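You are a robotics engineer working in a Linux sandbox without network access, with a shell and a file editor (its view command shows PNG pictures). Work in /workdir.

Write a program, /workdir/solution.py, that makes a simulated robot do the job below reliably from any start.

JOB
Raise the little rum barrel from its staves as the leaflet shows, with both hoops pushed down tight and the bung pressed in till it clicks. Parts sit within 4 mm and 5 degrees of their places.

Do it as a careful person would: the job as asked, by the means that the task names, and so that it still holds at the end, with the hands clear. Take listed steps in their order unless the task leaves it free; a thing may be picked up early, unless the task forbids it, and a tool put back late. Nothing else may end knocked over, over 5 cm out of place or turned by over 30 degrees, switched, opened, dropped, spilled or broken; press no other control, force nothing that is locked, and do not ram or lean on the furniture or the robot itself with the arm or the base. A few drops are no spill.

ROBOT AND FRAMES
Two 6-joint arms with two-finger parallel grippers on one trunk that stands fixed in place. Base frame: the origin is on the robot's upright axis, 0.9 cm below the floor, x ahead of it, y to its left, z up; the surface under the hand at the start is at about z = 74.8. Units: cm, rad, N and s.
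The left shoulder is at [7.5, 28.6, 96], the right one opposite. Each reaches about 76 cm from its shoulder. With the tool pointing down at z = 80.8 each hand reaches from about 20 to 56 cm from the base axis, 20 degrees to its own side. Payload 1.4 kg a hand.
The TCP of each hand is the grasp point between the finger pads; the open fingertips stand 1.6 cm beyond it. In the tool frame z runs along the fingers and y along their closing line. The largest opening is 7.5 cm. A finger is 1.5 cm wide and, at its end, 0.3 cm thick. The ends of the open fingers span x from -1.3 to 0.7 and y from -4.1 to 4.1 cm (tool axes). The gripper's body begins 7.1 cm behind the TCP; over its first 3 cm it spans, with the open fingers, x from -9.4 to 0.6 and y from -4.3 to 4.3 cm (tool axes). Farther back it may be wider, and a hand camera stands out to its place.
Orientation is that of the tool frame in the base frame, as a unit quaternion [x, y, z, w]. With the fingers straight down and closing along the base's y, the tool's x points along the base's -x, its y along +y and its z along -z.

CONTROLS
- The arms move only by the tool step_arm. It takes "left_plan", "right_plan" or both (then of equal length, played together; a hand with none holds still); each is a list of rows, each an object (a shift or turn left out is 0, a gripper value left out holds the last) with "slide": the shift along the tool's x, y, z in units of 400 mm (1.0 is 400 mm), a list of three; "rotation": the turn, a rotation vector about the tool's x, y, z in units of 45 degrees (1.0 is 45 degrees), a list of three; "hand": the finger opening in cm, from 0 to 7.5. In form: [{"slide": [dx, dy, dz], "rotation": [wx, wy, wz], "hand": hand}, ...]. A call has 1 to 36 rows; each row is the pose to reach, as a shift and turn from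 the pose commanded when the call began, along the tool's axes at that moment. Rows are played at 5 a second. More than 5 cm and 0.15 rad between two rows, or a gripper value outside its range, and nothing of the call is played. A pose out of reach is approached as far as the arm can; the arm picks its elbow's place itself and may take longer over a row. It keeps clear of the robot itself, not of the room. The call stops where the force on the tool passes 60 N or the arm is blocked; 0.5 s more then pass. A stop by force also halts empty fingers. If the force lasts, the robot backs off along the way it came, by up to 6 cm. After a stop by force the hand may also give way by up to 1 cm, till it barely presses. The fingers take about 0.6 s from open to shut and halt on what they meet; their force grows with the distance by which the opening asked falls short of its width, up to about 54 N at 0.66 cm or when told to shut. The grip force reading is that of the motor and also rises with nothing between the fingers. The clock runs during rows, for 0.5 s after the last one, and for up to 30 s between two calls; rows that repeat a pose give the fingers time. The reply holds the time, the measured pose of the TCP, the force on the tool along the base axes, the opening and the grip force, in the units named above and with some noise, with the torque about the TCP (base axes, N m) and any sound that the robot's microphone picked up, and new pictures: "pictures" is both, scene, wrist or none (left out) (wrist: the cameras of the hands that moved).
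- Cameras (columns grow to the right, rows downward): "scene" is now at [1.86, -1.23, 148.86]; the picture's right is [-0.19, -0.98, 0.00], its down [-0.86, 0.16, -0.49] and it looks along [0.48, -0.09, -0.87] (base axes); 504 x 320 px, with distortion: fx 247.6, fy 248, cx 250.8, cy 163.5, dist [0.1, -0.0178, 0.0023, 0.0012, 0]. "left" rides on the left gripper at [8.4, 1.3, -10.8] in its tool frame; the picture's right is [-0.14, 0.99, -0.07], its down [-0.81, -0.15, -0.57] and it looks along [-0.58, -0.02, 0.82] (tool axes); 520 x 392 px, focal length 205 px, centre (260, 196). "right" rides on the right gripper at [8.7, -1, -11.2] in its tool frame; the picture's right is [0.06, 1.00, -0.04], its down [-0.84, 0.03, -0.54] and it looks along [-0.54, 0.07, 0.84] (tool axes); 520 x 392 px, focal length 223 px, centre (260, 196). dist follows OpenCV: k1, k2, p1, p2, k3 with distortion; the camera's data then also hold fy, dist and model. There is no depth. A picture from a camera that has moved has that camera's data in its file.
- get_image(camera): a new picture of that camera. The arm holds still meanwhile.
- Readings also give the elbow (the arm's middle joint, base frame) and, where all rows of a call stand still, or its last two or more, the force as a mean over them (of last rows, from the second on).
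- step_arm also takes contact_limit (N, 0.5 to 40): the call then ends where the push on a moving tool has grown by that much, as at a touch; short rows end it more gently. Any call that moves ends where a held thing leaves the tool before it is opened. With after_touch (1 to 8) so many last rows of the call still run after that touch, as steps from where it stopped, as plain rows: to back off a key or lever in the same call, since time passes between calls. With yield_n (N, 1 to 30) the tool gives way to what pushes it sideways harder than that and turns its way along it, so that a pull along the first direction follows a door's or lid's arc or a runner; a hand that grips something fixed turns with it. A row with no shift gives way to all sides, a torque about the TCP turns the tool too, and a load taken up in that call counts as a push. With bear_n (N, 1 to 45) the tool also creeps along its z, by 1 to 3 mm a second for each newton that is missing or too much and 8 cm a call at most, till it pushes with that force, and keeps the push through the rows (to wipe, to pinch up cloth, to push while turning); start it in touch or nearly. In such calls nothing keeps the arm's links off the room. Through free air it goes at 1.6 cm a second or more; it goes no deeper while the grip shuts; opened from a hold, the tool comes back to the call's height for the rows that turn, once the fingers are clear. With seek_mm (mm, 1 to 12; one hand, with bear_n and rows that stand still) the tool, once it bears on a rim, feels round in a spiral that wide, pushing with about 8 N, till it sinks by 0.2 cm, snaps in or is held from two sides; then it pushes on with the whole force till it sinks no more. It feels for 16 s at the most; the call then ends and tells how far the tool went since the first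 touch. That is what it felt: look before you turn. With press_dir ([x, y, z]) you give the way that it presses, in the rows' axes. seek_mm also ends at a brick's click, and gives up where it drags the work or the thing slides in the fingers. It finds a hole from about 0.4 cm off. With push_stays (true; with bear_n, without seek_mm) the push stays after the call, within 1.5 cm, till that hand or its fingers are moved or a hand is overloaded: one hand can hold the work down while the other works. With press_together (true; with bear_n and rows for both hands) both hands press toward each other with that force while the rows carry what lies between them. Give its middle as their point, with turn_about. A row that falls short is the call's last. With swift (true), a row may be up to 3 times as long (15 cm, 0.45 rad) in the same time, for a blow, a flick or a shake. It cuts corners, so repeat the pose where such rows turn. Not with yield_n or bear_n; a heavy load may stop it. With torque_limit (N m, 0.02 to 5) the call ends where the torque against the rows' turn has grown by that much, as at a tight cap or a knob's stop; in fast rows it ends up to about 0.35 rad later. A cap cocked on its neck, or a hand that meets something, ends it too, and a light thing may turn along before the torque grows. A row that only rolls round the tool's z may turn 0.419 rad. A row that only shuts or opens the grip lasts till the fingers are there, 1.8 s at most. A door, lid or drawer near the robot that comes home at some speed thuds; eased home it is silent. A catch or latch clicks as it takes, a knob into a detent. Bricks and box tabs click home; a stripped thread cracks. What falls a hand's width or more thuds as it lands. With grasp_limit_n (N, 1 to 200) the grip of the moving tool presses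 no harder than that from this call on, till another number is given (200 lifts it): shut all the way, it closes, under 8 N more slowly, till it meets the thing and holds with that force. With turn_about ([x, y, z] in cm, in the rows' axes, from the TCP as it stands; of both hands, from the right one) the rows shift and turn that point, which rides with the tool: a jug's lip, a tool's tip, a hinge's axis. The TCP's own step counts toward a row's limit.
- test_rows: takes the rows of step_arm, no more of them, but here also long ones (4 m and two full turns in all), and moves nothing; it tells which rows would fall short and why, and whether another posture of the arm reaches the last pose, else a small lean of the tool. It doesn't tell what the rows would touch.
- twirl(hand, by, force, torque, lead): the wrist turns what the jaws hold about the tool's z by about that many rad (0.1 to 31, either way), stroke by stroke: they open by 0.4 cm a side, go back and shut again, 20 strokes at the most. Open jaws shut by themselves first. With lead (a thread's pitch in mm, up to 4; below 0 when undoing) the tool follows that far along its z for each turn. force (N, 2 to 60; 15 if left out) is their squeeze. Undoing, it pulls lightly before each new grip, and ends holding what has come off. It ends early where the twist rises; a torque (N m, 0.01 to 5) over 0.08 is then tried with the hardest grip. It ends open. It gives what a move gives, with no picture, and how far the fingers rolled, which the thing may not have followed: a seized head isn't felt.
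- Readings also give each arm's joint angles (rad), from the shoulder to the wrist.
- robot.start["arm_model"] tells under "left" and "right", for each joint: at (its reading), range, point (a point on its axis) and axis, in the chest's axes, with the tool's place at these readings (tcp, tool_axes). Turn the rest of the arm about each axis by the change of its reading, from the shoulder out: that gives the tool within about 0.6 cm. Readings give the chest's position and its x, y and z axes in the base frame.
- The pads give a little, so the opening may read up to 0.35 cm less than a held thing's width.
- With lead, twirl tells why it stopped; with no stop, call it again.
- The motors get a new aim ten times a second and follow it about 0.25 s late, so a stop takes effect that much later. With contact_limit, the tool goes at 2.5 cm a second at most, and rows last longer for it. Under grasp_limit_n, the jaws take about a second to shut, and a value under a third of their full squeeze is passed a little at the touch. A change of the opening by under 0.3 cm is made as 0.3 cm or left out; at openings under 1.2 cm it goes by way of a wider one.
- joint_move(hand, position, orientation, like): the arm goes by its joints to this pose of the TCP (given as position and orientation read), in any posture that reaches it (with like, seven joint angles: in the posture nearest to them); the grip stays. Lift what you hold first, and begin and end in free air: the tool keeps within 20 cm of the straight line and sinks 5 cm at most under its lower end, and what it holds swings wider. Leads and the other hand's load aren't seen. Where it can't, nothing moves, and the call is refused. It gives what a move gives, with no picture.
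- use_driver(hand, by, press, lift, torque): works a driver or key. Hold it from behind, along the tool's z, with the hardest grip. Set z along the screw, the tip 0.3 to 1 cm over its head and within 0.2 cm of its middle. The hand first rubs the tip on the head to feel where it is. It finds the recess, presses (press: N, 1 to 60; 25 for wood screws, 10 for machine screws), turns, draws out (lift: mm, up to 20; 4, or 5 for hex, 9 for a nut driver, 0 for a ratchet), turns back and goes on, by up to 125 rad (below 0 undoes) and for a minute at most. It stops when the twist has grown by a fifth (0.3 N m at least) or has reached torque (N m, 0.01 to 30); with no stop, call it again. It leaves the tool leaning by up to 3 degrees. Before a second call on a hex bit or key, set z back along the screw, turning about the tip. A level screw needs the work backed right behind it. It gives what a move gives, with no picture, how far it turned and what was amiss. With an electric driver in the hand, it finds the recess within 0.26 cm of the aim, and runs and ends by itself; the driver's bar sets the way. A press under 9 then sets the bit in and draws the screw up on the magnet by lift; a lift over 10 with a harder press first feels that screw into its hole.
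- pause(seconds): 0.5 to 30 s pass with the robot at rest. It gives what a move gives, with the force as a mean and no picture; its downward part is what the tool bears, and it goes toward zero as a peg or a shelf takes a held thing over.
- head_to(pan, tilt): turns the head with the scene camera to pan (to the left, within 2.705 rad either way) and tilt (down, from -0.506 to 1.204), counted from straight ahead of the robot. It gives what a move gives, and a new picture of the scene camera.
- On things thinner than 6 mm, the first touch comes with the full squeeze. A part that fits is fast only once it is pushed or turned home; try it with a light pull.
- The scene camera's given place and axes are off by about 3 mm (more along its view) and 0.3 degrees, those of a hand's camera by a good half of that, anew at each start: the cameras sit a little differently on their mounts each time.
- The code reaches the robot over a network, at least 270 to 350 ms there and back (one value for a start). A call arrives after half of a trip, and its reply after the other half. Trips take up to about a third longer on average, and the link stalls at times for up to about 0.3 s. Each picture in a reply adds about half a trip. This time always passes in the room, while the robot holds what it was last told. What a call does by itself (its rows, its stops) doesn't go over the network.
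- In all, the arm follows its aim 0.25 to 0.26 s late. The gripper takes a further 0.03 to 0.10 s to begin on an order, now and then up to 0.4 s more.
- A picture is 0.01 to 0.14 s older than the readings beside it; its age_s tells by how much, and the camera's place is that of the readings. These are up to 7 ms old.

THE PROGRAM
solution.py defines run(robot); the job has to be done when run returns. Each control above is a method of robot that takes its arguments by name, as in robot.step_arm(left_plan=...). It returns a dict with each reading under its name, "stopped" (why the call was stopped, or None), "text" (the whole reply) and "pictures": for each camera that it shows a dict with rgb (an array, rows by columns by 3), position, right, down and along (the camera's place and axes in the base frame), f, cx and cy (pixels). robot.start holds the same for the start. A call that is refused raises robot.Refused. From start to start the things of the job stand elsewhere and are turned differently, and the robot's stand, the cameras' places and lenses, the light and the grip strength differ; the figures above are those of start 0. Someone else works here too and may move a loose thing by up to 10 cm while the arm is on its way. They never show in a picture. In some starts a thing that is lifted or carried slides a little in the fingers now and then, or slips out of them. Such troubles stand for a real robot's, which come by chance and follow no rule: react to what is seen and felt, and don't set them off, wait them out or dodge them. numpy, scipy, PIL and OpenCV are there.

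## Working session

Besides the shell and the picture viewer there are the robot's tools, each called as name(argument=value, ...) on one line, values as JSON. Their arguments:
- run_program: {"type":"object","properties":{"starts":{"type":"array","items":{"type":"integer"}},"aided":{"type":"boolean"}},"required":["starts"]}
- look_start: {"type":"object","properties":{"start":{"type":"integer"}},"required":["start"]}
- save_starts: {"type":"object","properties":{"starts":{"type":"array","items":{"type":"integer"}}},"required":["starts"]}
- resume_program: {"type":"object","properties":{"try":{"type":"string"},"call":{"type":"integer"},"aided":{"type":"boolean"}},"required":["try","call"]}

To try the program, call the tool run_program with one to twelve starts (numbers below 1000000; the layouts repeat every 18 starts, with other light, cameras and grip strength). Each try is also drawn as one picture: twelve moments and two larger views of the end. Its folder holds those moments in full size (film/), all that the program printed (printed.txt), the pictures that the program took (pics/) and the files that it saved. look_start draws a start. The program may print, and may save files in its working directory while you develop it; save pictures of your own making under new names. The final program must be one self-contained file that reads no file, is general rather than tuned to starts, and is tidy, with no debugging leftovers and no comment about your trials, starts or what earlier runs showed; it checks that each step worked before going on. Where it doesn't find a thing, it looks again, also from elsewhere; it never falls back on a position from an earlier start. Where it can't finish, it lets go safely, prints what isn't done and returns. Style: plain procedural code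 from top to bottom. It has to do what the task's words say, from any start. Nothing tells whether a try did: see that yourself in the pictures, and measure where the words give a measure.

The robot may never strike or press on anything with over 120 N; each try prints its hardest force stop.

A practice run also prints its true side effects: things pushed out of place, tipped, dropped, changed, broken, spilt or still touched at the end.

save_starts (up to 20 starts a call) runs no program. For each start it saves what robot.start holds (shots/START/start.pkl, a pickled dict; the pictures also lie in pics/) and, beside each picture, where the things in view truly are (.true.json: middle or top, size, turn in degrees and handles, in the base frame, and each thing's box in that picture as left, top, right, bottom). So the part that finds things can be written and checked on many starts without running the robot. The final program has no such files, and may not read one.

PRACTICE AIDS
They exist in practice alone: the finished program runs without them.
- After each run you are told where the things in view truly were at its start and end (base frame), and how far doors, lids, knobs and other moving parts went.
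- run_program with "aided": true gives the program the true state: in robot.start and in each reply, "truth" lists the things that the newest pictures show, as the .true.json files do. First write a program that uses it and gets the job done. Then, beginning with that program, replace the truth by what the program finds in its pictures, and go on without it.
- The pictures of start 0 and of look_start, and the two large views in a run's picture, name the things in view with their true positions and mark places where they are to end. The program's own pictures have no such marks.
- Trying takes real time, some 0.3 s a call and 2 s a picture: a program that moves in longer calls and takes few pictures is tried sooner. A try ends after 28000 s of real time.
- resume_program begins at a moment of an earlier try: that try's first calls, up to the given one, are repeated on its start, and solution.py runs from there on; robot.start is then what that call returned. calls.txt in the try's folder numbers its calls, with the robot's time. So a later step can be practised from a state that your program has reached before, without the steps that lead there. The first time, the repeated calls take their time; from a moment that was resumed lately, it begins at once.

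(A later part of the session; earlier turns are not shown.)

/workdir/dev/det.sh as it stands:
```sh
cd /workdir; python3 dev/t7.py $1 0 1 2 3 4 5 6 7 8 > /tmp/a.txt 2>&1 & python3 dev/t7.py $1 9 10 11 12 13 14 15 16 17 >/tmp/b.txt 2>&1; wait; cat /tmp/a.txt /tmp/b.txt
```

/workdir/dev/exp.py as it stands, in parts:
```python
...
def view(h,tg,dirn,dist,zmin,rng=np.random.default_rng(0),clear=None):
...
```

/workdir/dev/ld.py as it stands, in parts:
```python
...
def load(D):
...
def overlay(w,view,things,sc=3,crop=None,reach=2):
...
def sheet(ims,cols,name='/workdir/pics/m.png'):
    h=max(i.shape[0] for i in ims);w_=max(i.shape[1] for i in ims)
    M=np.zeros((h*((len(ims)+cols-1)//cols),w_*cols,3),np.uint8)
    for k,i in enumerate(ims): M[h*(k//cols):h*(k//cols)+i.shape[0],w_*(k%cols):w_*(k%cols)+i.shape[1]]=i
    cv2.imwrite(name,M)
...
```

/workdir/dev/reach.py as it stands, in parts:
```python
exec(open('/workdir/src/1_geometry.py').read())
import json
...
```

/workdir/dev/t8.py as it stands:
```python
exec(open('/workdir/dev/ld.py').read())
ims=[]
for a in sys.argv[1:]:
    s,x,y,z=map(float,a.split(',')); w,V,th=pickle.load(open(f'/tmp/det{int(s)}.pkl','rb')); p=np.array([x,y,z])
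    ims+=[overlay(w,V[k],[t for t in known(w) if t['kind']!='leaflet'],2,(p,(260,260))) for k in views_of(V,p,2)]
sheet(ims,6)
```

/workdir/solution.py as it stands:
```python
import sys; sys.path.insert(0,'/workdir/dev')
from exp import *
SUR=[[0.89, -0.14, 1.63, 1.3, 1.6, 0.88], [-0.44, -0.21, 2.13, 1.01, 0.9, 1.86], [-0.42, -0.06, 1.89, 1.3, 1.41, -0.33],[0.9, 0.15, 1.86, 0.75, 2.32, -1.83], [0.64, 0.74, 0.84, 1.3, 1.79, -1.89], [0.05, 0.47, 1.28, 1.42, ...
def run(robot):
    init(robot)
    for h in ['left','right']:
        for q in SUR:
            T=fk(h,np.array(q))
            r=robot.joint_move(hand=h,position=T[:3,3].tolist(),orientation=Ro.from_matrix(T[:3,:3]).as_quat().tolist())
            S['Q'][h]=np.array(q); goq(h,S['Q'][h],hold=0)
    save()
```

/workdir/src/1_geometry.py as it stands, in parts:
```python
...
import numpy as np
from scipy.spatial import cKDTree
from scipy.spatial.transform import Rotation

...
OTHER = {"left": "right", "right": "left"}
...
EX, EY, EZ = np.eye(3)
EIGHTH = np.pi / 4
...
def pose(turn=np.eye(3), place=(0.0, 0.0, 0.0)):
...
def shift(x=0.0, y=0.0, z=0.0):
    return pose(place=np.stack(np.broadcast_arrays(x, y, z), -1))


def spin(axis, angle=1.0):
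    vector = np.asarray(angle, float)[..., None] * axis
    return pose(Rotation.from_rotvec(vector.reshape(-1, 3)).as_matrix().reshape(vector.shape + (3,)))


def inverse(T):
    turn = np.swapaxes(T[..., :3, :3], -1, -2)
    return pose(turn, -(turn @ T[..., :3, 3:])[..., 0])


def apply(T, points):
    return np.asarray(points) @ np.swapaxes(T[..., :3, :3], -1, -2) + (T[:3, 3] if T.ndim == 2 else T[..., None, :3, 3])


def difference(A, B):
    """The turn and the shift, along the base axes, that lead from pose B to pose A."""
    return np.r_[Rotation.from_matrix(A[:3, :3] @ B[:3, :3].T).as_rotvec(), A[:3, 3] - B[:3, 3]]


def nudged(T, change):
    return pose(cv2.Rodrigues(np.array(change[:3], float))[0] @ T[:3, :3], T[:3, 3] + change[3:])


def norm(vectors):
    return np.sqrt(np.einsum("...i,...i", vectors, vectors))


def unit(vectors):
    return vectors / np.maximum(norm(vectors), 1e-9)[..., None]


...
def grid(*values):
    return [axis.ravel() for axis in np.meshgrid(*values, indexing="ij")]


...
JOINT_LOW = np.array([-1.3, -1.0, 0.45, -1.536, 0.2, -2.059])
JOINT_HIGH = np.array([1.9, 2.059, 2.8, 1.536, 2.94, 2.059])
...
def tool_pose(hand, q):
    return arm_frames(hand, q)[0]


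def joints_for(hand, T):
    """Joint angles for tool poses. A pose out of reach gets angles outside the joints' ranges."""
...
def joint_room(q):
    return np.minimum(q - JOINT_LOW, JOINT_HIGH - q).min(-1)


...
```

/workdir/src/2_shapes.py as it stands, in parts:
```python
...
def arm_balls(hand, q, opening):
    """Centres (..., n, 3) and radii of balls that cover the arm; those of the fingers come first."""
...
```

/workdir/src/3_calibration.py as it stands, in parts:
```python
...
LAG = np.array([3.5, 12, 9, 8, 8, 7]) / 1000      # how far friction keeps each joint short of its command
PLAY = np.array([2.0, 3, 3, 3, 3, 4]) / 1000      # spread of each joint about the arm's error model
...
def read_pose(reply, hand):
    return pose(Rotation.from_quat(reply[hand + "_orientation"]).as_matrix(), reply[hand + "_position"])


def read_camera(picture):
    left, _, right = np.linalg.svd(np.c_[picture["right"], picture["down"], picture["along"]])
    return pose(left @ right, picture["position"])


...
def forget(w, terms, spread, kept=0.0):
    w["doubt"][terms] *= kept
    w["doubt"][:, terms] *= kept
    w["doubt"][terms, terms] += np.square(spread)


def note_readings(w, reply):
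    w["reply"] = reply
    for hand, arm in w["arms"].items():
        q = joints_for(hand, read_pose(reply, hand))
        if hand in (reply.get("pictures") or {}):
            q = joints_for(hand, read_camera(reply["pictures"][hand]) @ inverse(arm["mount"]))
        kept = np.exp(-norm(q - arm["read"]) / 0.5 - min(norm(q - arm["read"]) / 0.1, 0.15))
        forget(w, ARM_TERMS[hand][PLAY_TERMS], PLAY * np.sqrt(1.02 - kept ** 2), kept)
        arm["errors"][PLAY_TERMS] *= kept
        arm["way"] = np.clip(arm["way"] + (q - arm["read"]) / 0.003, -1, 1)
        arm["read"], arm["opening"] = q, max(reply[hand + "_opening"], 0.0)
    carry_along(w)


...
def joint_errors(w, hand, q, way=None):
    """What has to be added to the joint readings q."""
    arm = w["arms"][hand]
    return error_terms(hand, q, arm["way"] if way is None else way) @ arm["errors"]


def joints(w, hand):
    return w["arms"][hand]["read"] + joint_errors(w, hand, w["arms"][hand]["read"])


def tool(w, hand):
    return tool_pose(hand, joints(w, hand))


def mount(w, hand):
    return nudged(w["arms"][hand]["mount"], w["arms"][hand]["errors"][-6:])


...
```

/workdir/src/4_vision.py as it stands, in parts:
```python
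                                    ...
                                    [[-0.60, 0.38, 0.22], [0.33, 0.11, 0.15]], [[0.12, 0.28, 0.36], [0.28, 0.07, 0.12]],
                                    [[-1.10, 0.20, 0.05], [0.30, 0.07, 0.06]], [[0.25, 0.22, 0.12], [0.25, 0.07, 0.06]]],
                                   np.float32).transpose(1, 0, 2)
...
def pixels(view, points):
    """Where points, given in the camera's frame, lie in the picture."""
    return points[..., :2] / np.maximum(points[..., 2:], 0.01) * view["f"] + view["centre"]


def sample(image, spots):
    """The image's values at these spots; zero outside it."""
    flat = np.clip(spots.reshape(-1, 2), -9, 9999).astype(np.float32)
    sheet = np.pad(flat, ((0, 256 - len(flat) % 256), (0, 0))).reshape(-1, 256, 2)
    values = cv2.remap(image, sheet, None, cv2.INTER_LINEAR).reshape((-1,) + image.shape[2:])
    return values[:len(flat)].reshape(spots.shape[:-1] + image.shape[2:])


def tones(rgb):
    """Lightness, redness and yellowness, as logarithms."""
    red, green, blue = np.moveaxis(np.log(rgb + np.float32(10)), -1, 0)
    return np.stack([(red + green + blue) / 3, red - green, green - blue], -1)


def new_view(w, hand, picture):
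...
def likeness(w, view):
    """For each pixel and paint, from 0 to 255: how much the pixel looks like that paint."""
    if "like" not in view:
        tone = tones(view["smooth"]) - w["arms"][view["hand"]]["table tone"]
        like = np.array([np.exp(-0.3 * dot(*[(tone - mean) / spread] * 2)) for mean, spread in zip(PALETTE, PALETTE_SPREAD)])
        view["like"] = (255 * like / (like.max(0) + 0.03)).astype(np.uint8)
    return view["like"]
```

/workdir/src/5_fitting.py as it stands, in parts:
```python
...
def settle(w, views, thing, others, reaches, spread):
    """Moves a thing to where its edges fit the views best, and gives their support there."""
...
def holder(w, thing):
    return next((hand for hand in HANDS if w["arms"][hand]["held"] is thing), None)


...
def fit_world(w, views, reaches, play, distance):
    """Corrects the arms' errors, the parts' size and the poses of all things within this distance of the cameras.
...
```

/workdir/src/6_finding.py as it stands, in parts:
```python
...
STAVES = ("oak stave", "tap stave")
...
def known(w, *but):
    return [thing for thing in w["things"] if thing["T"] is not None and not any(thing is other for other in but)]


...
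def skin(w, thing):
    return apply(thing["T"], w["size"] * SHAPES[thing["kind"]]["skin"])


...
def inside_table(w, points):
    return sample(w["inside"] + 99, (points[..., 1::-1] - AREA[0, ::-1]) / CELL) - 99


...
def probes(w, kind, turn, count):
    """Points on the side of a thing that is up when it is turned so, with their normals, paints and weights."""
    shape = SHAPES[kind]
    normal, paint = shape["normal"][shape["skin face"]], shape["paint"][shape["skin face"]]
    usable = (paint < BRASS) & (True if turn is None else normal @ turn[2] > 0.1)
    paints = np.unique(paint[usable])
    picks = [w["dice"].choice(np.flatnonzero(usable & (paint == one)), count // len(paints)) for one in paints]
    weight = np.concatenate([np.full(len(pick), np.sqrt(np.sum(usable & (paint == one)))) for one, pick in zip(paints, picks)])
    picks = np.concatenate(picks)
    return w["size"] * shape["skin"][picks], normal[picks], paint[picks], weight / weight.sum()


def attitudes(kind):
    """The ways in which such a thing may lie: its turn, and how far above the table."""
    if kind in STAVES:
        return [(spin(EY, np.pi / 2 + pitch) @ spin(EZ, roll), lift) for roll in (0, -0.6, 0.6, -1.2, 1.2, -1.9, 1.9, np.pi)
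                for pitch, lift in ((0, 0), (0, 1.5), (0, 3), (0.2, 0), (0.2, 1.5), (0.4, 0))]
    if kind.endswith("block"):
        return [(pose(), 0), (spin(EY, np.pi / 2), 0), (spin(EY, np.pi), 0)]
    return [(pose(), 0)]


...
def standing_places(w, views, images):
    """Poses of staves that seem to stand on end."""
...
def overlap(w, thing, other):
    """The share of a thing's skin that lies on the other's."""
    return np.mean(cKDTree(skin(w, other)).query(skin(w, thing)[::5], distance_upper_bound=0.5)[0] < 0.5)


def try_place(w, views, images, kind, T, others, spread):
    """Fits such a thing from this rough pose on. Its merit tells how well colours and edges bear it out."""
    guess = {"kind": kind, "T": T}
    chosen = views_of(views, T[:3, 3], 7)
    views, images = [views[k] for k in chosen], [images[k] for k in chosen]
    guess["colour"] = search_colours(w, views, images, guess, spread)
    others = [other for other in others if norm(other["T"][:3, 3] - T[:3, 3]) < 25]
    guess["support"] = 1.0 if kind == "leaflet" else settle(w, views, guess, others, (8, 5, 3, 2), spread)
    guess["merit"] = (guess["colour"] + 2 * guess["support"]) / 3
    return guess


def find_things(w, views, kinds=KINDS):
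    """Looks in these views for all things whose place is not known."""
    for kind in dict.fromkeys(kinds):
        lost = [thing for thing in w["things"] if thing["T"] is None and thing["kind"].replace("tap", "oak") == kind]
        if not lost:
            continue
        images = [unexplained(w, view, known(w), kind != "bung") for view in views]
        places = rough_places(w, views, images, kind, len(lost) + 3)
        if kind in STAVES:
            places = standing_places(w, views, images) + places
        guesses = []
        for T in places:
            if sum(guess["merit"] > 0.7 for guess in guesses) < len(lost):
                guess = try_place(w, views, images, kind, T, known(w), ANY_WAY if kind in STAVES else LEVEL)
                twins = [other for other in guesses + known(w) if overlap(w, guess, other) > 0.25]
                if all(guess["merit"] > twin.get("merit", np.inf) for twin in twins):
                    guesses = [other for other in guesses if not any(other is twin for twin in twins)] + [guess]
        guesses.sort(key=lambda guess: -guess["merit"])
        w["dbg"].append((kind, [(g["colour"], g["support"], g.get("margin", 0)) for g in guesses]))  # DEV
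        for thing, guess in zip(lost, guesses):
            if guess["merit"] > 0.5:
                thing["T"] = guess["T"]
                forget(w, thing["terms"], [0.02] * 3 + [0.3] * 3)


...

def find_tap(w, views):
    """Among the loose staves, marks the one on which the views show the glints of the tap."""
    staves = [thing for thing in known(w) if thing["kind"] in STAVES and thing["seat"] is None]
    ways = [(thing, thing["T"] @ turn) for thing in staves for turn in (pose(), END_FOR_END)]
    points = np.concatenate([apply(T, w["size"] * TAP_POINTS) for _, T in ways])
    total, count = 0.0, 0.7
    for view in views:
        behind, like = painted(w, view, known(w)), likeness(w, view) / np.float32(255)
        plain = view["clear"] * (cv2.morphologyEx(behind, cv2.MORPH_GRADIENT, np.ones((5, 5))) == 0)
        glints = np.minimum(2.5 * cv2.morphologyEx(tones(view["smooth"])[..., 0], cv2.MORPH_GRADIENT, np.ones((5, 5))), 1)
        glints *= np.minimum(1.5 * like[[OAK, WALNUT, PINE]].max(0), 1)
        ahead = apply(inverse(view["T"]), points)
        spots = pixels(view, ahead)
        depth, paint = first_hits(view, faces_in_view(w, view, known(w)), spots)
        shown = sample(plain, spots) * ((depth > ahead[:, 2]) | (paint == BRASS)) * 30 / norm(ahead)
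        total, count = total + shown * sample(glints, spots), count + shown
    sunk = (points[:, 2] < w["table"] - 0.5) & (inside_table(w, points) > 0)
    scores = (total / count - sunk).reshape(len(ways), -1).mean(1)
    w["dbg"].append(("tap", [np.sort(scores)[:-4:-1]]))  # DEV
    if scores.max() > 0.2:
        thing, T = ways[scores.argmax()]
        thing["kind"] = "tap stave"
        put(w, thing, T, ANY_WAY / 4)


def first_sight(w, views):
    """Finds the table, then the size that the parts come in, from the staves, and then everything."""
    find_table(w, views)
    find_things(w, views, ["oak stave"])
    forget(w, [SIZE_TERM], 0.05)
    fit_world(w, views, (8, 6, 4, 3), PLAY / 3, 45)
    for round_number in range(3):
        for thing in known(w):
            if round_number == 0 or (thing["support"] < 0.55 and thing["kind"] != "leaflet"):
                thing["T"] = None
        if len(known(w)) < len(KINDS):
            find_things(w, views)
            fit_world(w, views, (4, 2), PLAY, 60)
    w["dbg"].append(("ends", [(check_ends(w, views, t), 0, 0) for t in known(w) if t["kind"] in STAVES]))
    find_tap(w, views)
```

```bash
cd /workdir && python3 - <<'E'
__name__='x'
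exec(open('/workdir/dev/t7.py').read())
ims=[]
for s in (0,1,9,10,11,12,13,14,15,16,17):
    w,V,th=pickle.load(open(f'/tmp/det{s}.pkl','rb')); L=[t for t in th if t['name']=='leaflet'][0]; F=[t for t in th if t['name']=='barrel foot'][0]
    off=the(w,'foot')['T'][:3,3]-[*F['centre'][:2],F['foot_top_z'][0]]
    T=shift(*off)@shift(*L['centre'][:2],F['foot_top_z'][0])@spin(EZ,np.radians(L['yaw']+90))@shift(-L['size'][1]/2); w['size']=L['size'][0]/40
    t=dict(kind='leaflet',T=T); P=skin(w,t); D=[]
    for v in V:
        sp=pixels(v,apply(inverse(v['T']),P)); D.append((tones(sample(v['smooth'],sp))-w['arms'][v['hand']]['table tone'])[sample(v['clear'],sp)>0])
    print(s,L['size'],L['yaw'],T[:2,3],np.percentile(np.concatenate(D),[25,50,85],axis=0).T.ravel())
    if s in (10,15,14): ims+=[overlay(w,V[k],[t],1) for k in np.argsort([-len(d) for d in D])[:2]]
sheet(ims,3)
E
```

```text
0 [42.3, 19.4, 26.7] -101.0 [ 70.01 -15.21] [0.11 0.36 0.47 0.21 0.22 0.32 0.11 0.11 0.17]
1 [43.2, 19.8, 27.3] -97.0 [69.7  -5.57] [0.02 0.25 0.34 0.22 0.25 0.35 0.09 0.11 0.15]
9 [39.9, 18.3, 25.2] -81.0 [69.77 16.13] [-0.12  0.15  0.27  0.15  0.16  0.27  0.17  0.2   0.27]
10 [41.9, 19.2, 26.4] -90.0 [ 69.41 -14.57] [0.19 0.44 0.55 0.21 0.24 0.31 0.21 0.25 0.34]
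11 [39.5, 18.1, 24.9] -92.0 [71.39 -6.44] [0.09 0.31 0.42 0.16 0.17 0.25 0.13 0.14 0.2 ]
12 [43.4, 19.9, 27.4] -102.0 [ 71.24 -16.54] [0.07 0.27 0.36 0.17 0.18 0.25 0.12 0.14 0.19]
13 [43.2, 19.8, 27.3] -95.0 [70.05 -6.15] [-0.01  0.23  0.34  0.17  0.19  0.27  0.14  0.16  0.21]
14 [44.1, 20.2, 27.8] -96.0 [72.16 -2.17] [0.01 0.3  0.39 0.16 0.17 0.27 0.11 0.13 0.2 ]
15 [44.6, 20.5, 28.2] -91.0 [65.7  -4.93] [0.09 0.38 0.52 0.17 0.18 0.28 0.19 0.25 0.33]
16 [40.6, 18.6, 25.6] -82.0 [63.25  1.85] [0.08 0.36 0.49 0.15 0.22 0.3  0.14 0.18 0.25]
17 [39.9, 18.3, 25.2] -88.0 [70.84 -4.94] [0.11 0.39 0.48 0.12 0.15 0.24 0.11 0.12 0.18]
```

View /workdir/pics/m.png

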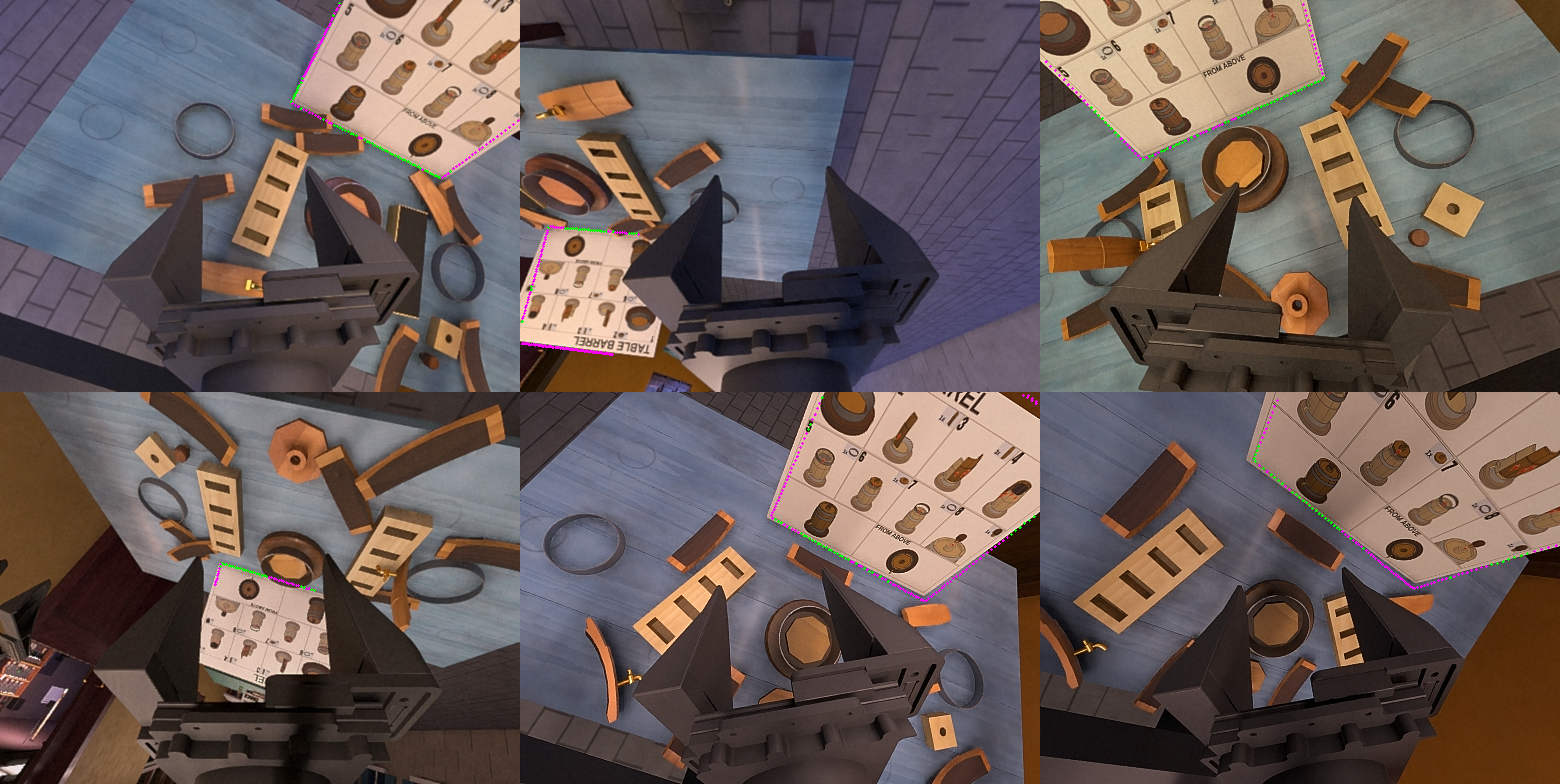

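```bash
cd /workdir && python3 - <<'E'
s=open('/workdir/src/4_vision.py').read()
s=s.replace("[[0.25, 0.22, 0.12], [0.25, 0.07, 0.06]]","[[0.35, 0.19, 0.16], [0.22, 0.06, 0.07]]")
s=s.replace('''    return view["like"]''','''        view["like"][PAPER] = cv2.morphologyEx(cv2.medianBlur(view["like"][PAPER], 5), cv2.MORPH_CLOSE, np.ones((25, 25)))
    return view["like"]''')
open('/workdir/src/4_vision.py','w').write(s)
s=open('/workdir/src/6_finding.py').read()
s=s.replace("(True if turn is None else normal @ turn[2] > 0.1)","(True if turn is None else (normal @ turn[2] > 0.1) & (shape[\"skin\"] @ turn[2] < 8.5))")
s=s.replace('''        guesses = []
''','''        if kind == "leaflet":
            places = [T @ pose(np.eye(3) * scale / w["size"]) for T in places[:2] for scale in (1.0, 1.05, 1.1)]
        places += [thing["was"] @ shift(*step * (EZ if kind in STAVES else EY)) for thing in lost if "was" in thing
                   for step in (0, -2.5, 2.5)]
        guesses = []
''').replace('if sum(guess["merit"] > 0.7 for','if kind == "leaflet" or sum(guess["merit"] > 0.72 for')
s=s.replace('''            if round_number == 0 or (thing["support"] < 0.55 and thing["kind"] != "leaflet"):
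                thing["T"] = None
''','''            if round_number == 0 or (thing["support"] < (0.55 if thing["kind"] in HOOPS else 0.73) and thing["kind"] != "leaflet"):
                lose(thing)
''').replace('''def find_tap''','''def lose(thing):
    thing["was"], thing["T"], thing["seat"] = thing["T"], None, None


def find_tap''').replace('''        if kind in STAVES:
            places = standing_places(w, views, images) + places''','''        if kind in STAVES:
            places += standing_places(w, views, images)''').replace('''twins = [other for other in guesses + known(w) if overlap(w, guess, other) > 0.25]''','''twins = [other for other in guesses + known(w) if overlap(w, guess, other) > 0.3]''')
open('/workdir/src/6_finding.py','w').write(s)
s=open('/workdir/dev/t7.py').read()
s=s.replace("L=[t for t in th if t['name']=='leaflet'][0]","L=([t for t in th if t['name']=='leaflet']+th)[0]")
open('/workdir/dev/t7.py','w').write(s)
E
sh dev/det.sh s | paste - - | sed 's/\t */ /; s/size //'
```

```text
0 13s 0.999 ['[-1.9 -0.3]'] 81 0 94 92 92 91 89 90 84 86 84 90 83 96 78 81 93 ends [0.03 0.04 0.07] tap [0.7  0.36 0.28]
1 12s 0.988 ['[-2.1  0.6]'] 88 0 95 94 95 92 93 88 88 89 85 82 77 96 80 80 92 ends [0.05 0.06 0.06] tap [0.74 0.02 0.  ]
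2 21s 0.987 ['[29.1  5.3]'] 85 0 98 83 86 95 92 92 90 86 83 82 78 86 75 77 94 ends [0.01 0.03 0.04] tap [ 0.68  0.14 -0.79]
3 14s 0.995 ['[-1.6  0.9]'] 82 0 89 91 96 90 91 88 89 87 93 86 76 96 76 78 91 ends [0.04 0.04 0.04] tap [ 0.47  0.11 -0.99]
4 11s 0.997 ['[-1.4  1.4]'] 85 0 86 87 94 98 91 91 85 86 91 86 77 96 65 82 94 ends [0.03 0.05 0.05] tap [ 0.69  0.23 -0.77]
5 17s 0.988 ['[-1.1  2.1]'] 84 0 93 91 95 87 92 90 80 82 83 79 82 96 66 82 92 ends [0.02 0.02 0.04] tap [ 0.76  0.01 -0.83]
6 12s 0.990 ['[-1.8  2.1]'] 86 0 96 89 93 96 90 84 88 83 82 88 82 88 83 75 86 ends [0.   0.04 0.06] tap [0.83 0.43 0.31]
7 16s 1.003 ['[16.7  2.8]'] 90 0 96 96 96 98 95 91 87 90 81 85 88 96 78 81 93 ends [0.01 0.05 0.06] tap [ 0.51  0.23 -0.31]
8 11s 0.991 ['[-1.7  4.1]'] 86 0 96 84 96 97 95 94 90 88 83 88 79 94 81 80 92 ends [0.05 0.05 0.05] tap [ 0.71  0.   -0.83]
9 17s 1.001 ['[-1.8  0.9]'] 90 0 97 81 96 95 90 88 85 86 85 87 73 93 76 86 92 ends [0.   0.05 0.06] tap [ 0.68  0.25 -0.83]
10 22s 0.998 ['[-1.5  0.8]', 'oak stave@[65.4, 4.9, 75.4] t91 d1.6'] 85 0 95 95 96 93 89 85 85 79 86 88 53 92 80 77 91 ends [0.   0.01 0.02] tap [0.72 0.39 0.39]
11 18s 0.986 ['[-2.1  1.4]', 'oak stave@[48.9, -30.5, 76.0] t79 d1.5'] 88 0 93 84 94 97 96 92 92 85 87 72 57 96 81 78 93 ends [0.   0.04 0.04] tap [0.5  0.28 0.27]
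12 16s 0.995 ['[-1.2  0.3]'] 81 0 89 75 92 94 90 88 90 87 83 89 78 79 81 59 93 ends [0.   0.04 0.04] tap [0.43 0.25 0.  ]
13 15s 0.993 ['[-2.1  1.6]'] 81 0 92 88 81 92 86 95 84 88 85 78 76 81 77 60 93 ends [0.03 0.03 0.04] tap [0.52 0.44 0.29]
14 19s 0.990 ['[-0.9 -0.4]'] 90 0 90 92 93 96 92 91 88 94 87 92 92 98 80 81 93 ends [0.03 0.06 0.06] tap [ 0.6   0.22 -0.32]
15 14s 0.994 ['[-1.8  3.3]'] 89 0 91 94 96 93 87 82 86 89 90 93 78 92 72 77 86 ends [0.   0.04 0.06] tap [0.68 0.14 0.09]
16 21s 0.995 ['[-0.7 -0.7]', 'oak stave@[22.3, 28.3, 74.9] t91 d16.3', 'stave block@[40.4, 16.9, 75.3] t0 d33.6'] 84 0 85 0 94 84 95 82 78 87 90 71 0 85 77 66 91 ends [0.02 0.03 0.04] tap [0.73 0.44 0.38]
17 15s 0.990 ['[-1.4  1.2]'] 89 0 96 90 95 94 90 87 90 81 88 82 70 97 83 81 93 ends [0.   0.04 0.05] tap [0.76 0.37 0.27]
```

```bash
cd /workdir
python3 - <<'E'
s=open('/workdir/src/6_finding.py').read()
s=s.replace('''1.0 if kind == "leaflet" else settle(w, views, guess, others, (8, 5, 3, 2), spread)
    guess["merit"] = (guess["colour"] + 2 * guess["support"]) / 3''','''settle(w, views, guess, others, (16, 10, 5) if kind == "leaflet" else (8, 5, 3, 2), spread)
    guess["merit"] = (guess["colour"] + 2 * guess["support"]) / 3 + 0.2 * (kind == "leaflet")''')
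open('/workdir/src/6_finding.py','w').write(s)
s=open('/workdir/src/1_geometry.py').read()
s=s.replace("from scipy.spatial import cKDTree\n","from scipy.sparse.csgraph import dijkstra\nfrom scipy.spatial import cKDTree\nfrom scipy.spatial.distance import cdist\n")
open('/workdir/src/1_geometry.py','w').write(s)
s=open('/workdir/src/3_calibration.py').read()
a=s.index('def note_readings'); b=s.index('        kept = np.exp')
s=s[:a]+'''def note_readings(w, reply):
    for hand, arm in w["arms"].items():
        if hand + "_opening" in reply:
            q, arm["opening"] = joints_for(hand, read_pose(reply, hand)), max(reply[hand + "_opening"], 0.0)
        elif hand in reply["pictures"]:
            q = joints_for(hand, read_camera(reply["pictures"][hand]) @ inverse(arm["mount"]))
        else:
            continue
'''+s[b:]
s=s.replace('''        arm["read"], arm["opening"] = q, max(reply[hand + "_opening"], 0.0)''','''        arm["read"] = q''')
open('/workdir/src/3_calibration.py','w').write(s)

open('/workdir/src/7_moving.py','w').write('''

# ---------------------------------------------------------------- keeping clear of things

AIR = 1.6          # clearance kept on the way from place to place
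JOINT_WEIGHT = np.array([1.5, 1.5, 1.2, 0.8, 0.7, 0.5])
BALL_MARGIN = np.r_[np.tile(np.interp(FINGER_BALLS[:, 2], [-7, -1], [0.4, 0]), 2), [0.4] * len(PALM_BALLS), [1.0] * 10]


def scene_for(w, hand, opening=None, without=(), alone=False):
    """What this arm has to keep clear of, and what it carries."""
    arm, other = w["arms"][hand], w["arms"][OTHER[hand]]
    points = [skin(w, thing)[::4 if thing["kind"] == "leaflet" else 1]
              for thing in known(w, arm["held"], other["held"] if alone else None, *without)]
    points = np.concatenate(points + [np.zeros((1, 3))])
    scene = {"hand": hand, "opening": arm["opening"] if opening is None else opening, "load": np.zeros((0, 3)),
             "points": cKDTree(points, balanced_tree=False),
             "other": None if alone else arm_balls(OTHER[hand], joints(w, OTHER[hand]), other["opening"])}
    return carrying(w, scene, arm["held"], arm["grip"]) if arm["held"] else scene


def carrying(w, scene, thing, in_hand):
    points = SHAPES[thing["kind"]]["edge"]
    return scene | {"load": apply(in_hand, w["size"] * points[np.linspace(0, len(points) - 1, 90).astype(int)])}


def clearance(w, scene, q):
    """For each posture: how far the arm and its load are from everything else, up to 3 cm."""
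    q = np.reshape(q, (-1, 6))
    centres, radii = arm_balls(scene["hand"], q, scene["opening"])
    load = apply(tool_pose(scene["hand"], q), scene["load"])
    centres, radii = np.concatenate([centres, load], 1), np.r_[radii + BALL_MARGIN, np.zeros(load.shape[1])]
    x, y, z = np.moveaxis(centres, -1, 0)
    plate = np.hypot(np.maximum(x - 14.5, 0), np.maximum(abs(z - 85) - 5, 0))
    mast = np.hypot(np.maximum(x - 11, 0), np.maximum(abs(y) - 12, 0))
    gaps = np.minimum(np.minimum(plate, mast), z - w["table"])
    for group, reach in ((radii < 1, 4), (radii >= 1, 9)):
        gaps[:, group] = np.minimum(gaps[:, group], scene["points"].query(centres[:, group], eps=0.03, distance_upper_bound=reach)[0])
    if scene["other"]:
        apart = cdist(centres.reshape(-1, 3), scene["other"][0]) - scene["other"][1]
        gaps = np.minimum(gaps, apart.min(1).reshape(gaps.shape))
    return np.minimum((gaps - radii).min(1), 3.0)


def joint_line(start, goal, step):
    return np.linspace(start, goal, int(norm((goal - start) * JOINT_WEIGHT) / step) + 2)


def tool_line(start, goal, step):
    change = difference(goal, start)
    shares = np.linspace(0, 1, int(max(norm(change[3:]), 15 * norm(change[:3])) / step) + 2)[1:]
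    return np.array([nudged(start, share * change) for share in shares])


def plan_route(w, scene, start, goal):
    """Postures that lead from start to goal through free air, with any load kept over the table."""
    def air(q):
        if not len(scene["load"]):
            return clearance(w, scene, q)
        return np.minimum(clearance(w, scene, q), inside_table(w, apply(tool_pose(scene["hand"], q), scene["load"]).mean(1)) - 1)

    ends = air(np.array([start, goal])) - 0.15

    def passable(q):
        away = np.minimum(ends[0] + 4 * norm((q - start) * JOINT_WEIGHT), ends[1] + 4 * norm((q - goal) * JOINT_WEIGHT))
        return air(q) >= np.minimum(away, AIR)

    if passable(joint_line(start, goal, 0.05)).all():
        return [start, goal]
    nodes = start + w["dice"].uniform(-0.4, 1.4, (500, 1)).clip(0, 1) * (goal - start)
    nodes += w["dice"].normal([0, -0.5, 0, 0, 0, 0], 1 / JOINT_WEIGHT, (500, 6)) * w["dice"].uniform(0.05, 0.6, (500, 1))
    nodes = nodes.clip(JOINT_LOW + 0.12, JOINT_HIGH - 0.12)
    nodes = np.r_[[start, goal], nodes[passable(nodes)]]
    lengths, checked = cdist(nodes * JOINT_WEIGHT, nodes * JOINT_WEIGHT) ** 1.3 + 0.15, set()
    for _ in range(250):
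        before, route = dijkstra(lengths, indices=1, return_predecessors=True)[1], [0]
        while route[-1] != 1 and before[0] >= 0:
            route.append(before[route[-1]])
        for a, b in zip(route, route[1:]):
            if (a, b) not in checked and not passable(joint_line(nodes[a], nodes[b], 0.05)).all():
                lengths[[a, b]] += 0.03
                lengths[a, b] = lengths[b, a] = np.inf
                break
            checked.add((a, b))
        else:
            if route[-1] == 1:
                return nodes[route]
    raise RuntimeError("no free way for the %s arm" % scene["hand"])


def postures(w, hand, poses):
    """True joint angles for these tool poses, and how far the motors then are from their stops."""
    q = joints_for(hand, poses)
    return q, joint_room(q - w["arms"][hand]["errors"][:6])


# ---------------------------------------------------------------- moving and looking

def play_rows(w, hand, commands, opening=None, **options):
    arm = w["arms"][hand]
    rows = [{"slide": (step[:3, 3] / 40).tolist(), "rotation": (Rotation.from_matrix(step[:3, :3]).as_rotvec() / EIGHTH).tolist()}
            for step in inverse(arm["command"]) @ commands]
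    if opening is not None:
        rows[0]["hand"] = float(np.clip(opening, 0, 7.5))
    reply = w["robot"].step_arm(**{hand + "_plan": rows}, **options)
    note_readings(w, reply)
    dev_reply(w, hand, reply)  # DEV
    if reply["stopped"]:
        line = np.concatenate([tool_line(a, b, 0.1) for a, b in zip([arm["command"], *commands], commands)])
        commands = [line[norm(line[:, :3, 3] - reply[hand + "_position"]).argmin()]]
    arm["command"] = commands[-1]
    arm["adrift"] |= bool(reply["stopped"]) or "bear_n" in options
    return reply


def follow(w, hand, path, opening=None, **options):
    """Goes through these true postures, leading each joint by what its friction holds back."""
    arm = w["arms"][hand]
    at, way, commands = arm["read"], arm["way"], [arm["command"]]
    for q in path:
        aim = q - joint_errors(w, hand, q - arm["errors"][:6], way)
        at, way = aim, np.clip(way + (aim - at) / 0.002, -1, 1)
        commands.extend(tool_line(commands[-1], tool_pose(hand, aim + LAG * way), 2.1))
    for first in range(1, len(commands), 36):
        reply = play_rows(w, hand, np.array(commands[first:first + 36]), opening, **options)
        if reply["stopped"]:
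            break
    return reply


def glide(w, hand, *poses, step=0.7, **options):
    """Moves the tool along straight lines through these poses."""
    line = np.concatenate([tool_line(a, b, step) for a, b in zip((tool(w, hand),) + poses, poses)])
    path, room = postures(w, hand, line)
    if room.min() < -0.05:
        raise RuntimeError("out of the %s arm's reach" % hand)
    return follow(w, hand, path, **options)


def travel(w, hand, goal, opening=None):
    """Takes the arm to a posture through free air."""
    arm = w["arms"][hand]
    scene = scene_for(w, hand, max(opening or 0, arm["opening"]))
    route = plan_route(w, scene, joints(w, hand), goal)
    path = np.concatenate([joint_line(a, b, 0.075) for a, b in zip(route, route[1:])])
    if follow(w, hand, path, opening)["stopped"]:
        raise RuntimeError("the %s arm was stopped on its way" % hand)
    if arm["adrift"]:
        set_command(w, hand, arm["command"])
    check_hold(w, hand)


def set_command(w, hand, T):
    """Gives the arm an absolute aim, from which later rows are counted."""
    try:
        reply = w["robot"].joint_move(hand=hand, position=T[:3, 3].tolist(),
                                      orientation=Rotation.from_matrix(T[:3, :3]).as_quat().tolist())
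    except w["robot"].Refused as refusal:
        print("refused", refusal)  # DEV
        return False
    note_readings(w, reply)
    w["arms"][hand].update(command=read_pose(reply, hand) if reply["stopped"] else T, adrift=bool(reply["stopped"]))
    return not reply["stopped"]


def set_fingers(w, hand, opening, **options):
    return play_rows(w, hand, np.array([w["arms"][hand]["command"]] * 2), opening, **options)


def check_hold(w, hand):
    arm = w["arms"][hand]
    if arm["held"] and arm["width"] > 0.6 and arm["opening"] < 0.3:
        thing, arm["held"] = arm["held"], None
        lose(thing)
        raise RuntimeError("the %s slipped out of the %s hand" % (thing["kind"], hand))


def picture(w, hand):
    reply = w["robot"].get_image(camera=hand)
    note_readings(w, reply)
    return new_view(w, hand, reply["pictures"][hand])


def look(w, *hands, reaches=(8, 4, 2)):
    """Takes pictures with these hands and corrects all beliefs by them."""
    views = [picture(w, hand) for hand in hands]
    for thing in known(w):
        forget(w, thing["terms"], np.repeat([0.015, 0.12] if holder(w, thing) else [0.002, 0.02], 3), 1.0)
    fit_world(w, views, reaches, PLAY / 4, 42)
    dev_look(w, views)  # DEV
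    return views


def viewpoints(w, hand, point, distances, slopes):
    """Postures in which this hand's camera has the point in the free part of its picture, and the cameras' poses."""
    bearing, slope, distance, roll, aside = grid(np.arange(0, 6.2, 0.35), slopes, distances, np.arange(0, 6.2, 0.4), [-0.35, 0, 0.35])
    cameras = (shift(*point) @ spin(EZ, bearing) @ spin(EY, np.pi / 2 + slope) @ shift(0, 0, -distance) @ spin(EZ, roll)
               @ spin(EY, aside) @ spin(EX, -0.33))
    q, room = postures(w, hand, cameras @ inverse(mount(w, hand)))
    return q[room > 0.08], cameras[room > 0.08]


def first_clear(w, scene, q, cost, air):
    """The cheapest of these postures that has so much air around it."""
    order = np.argsort(cost)[:1500]
    for first in range(0, len(order), 50):
        clear = clearance(w, scene, q[order[first:first + 50]]) >= air
        if clear.any():
            return q[order[first + clear.argmax()]]
    return None


def watch(w, hand, point, working, facing=0 * EX, slopes=(0.35, 0.6, 0.85)):
    """Takes this hand to where its camera sees the point while the other arm is in the working postures."""
    centres, radii = arm_balls(OTHER[hand], working, 4)
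    centres, radii = centres[:, radii > 1].reshape(-1, 3), np.tile(radii[radii > 1], len(working))
    q, cameras = viewpoints(w, hand, point, (20, 24, 29, 35), slopes)
    sight = cameras[:, :3, 3] - point
    hidden = sum((cdist(point + share * sight, centres) < radii + 1).any(1) for share in (0.3, 0.45, 0.6, 0.8))
    alike = abs(unit(sight) @ unit((tool_pose(OTHER[hand], working[-1]) @ mount(w, OTHER[hand]))[:3, 3] - point))
    cost = norm(sight) / 12 + 2 * hidden + alike - 0.8 * unit(sight) @ facing + 0.15 * norm((q - joints(w, hand)) * JOINT_WEIGHT)
    scene = scene_for(w, hand)
    scene["other"] = (np.r_[scene["other"][0], centres, [point]], np.r_[scene["other"][1], radii + 2, 7])
    best = first_clear(w, scene, q, cost, 2.5)
    travel(w, hand, PARKED if best is None else best)


PARKED = np.array([-0.45, -0.1, 1.6, 1.2, 1.57, 0])
''')
E
cat > build.sh <<'E'
#!/bin/sh
# build.sh [final] [extra dev file]
cd /workdir
if [ "$1" = final ]; then cat src/*.py | grep -v '# DEV' > solution.py
else cat src/*.py dev/hooks.py $1 > solution.py; fi
python3 -m py_compile solution.py
E
chmod +x build.sh
```

```text
(no output)
```

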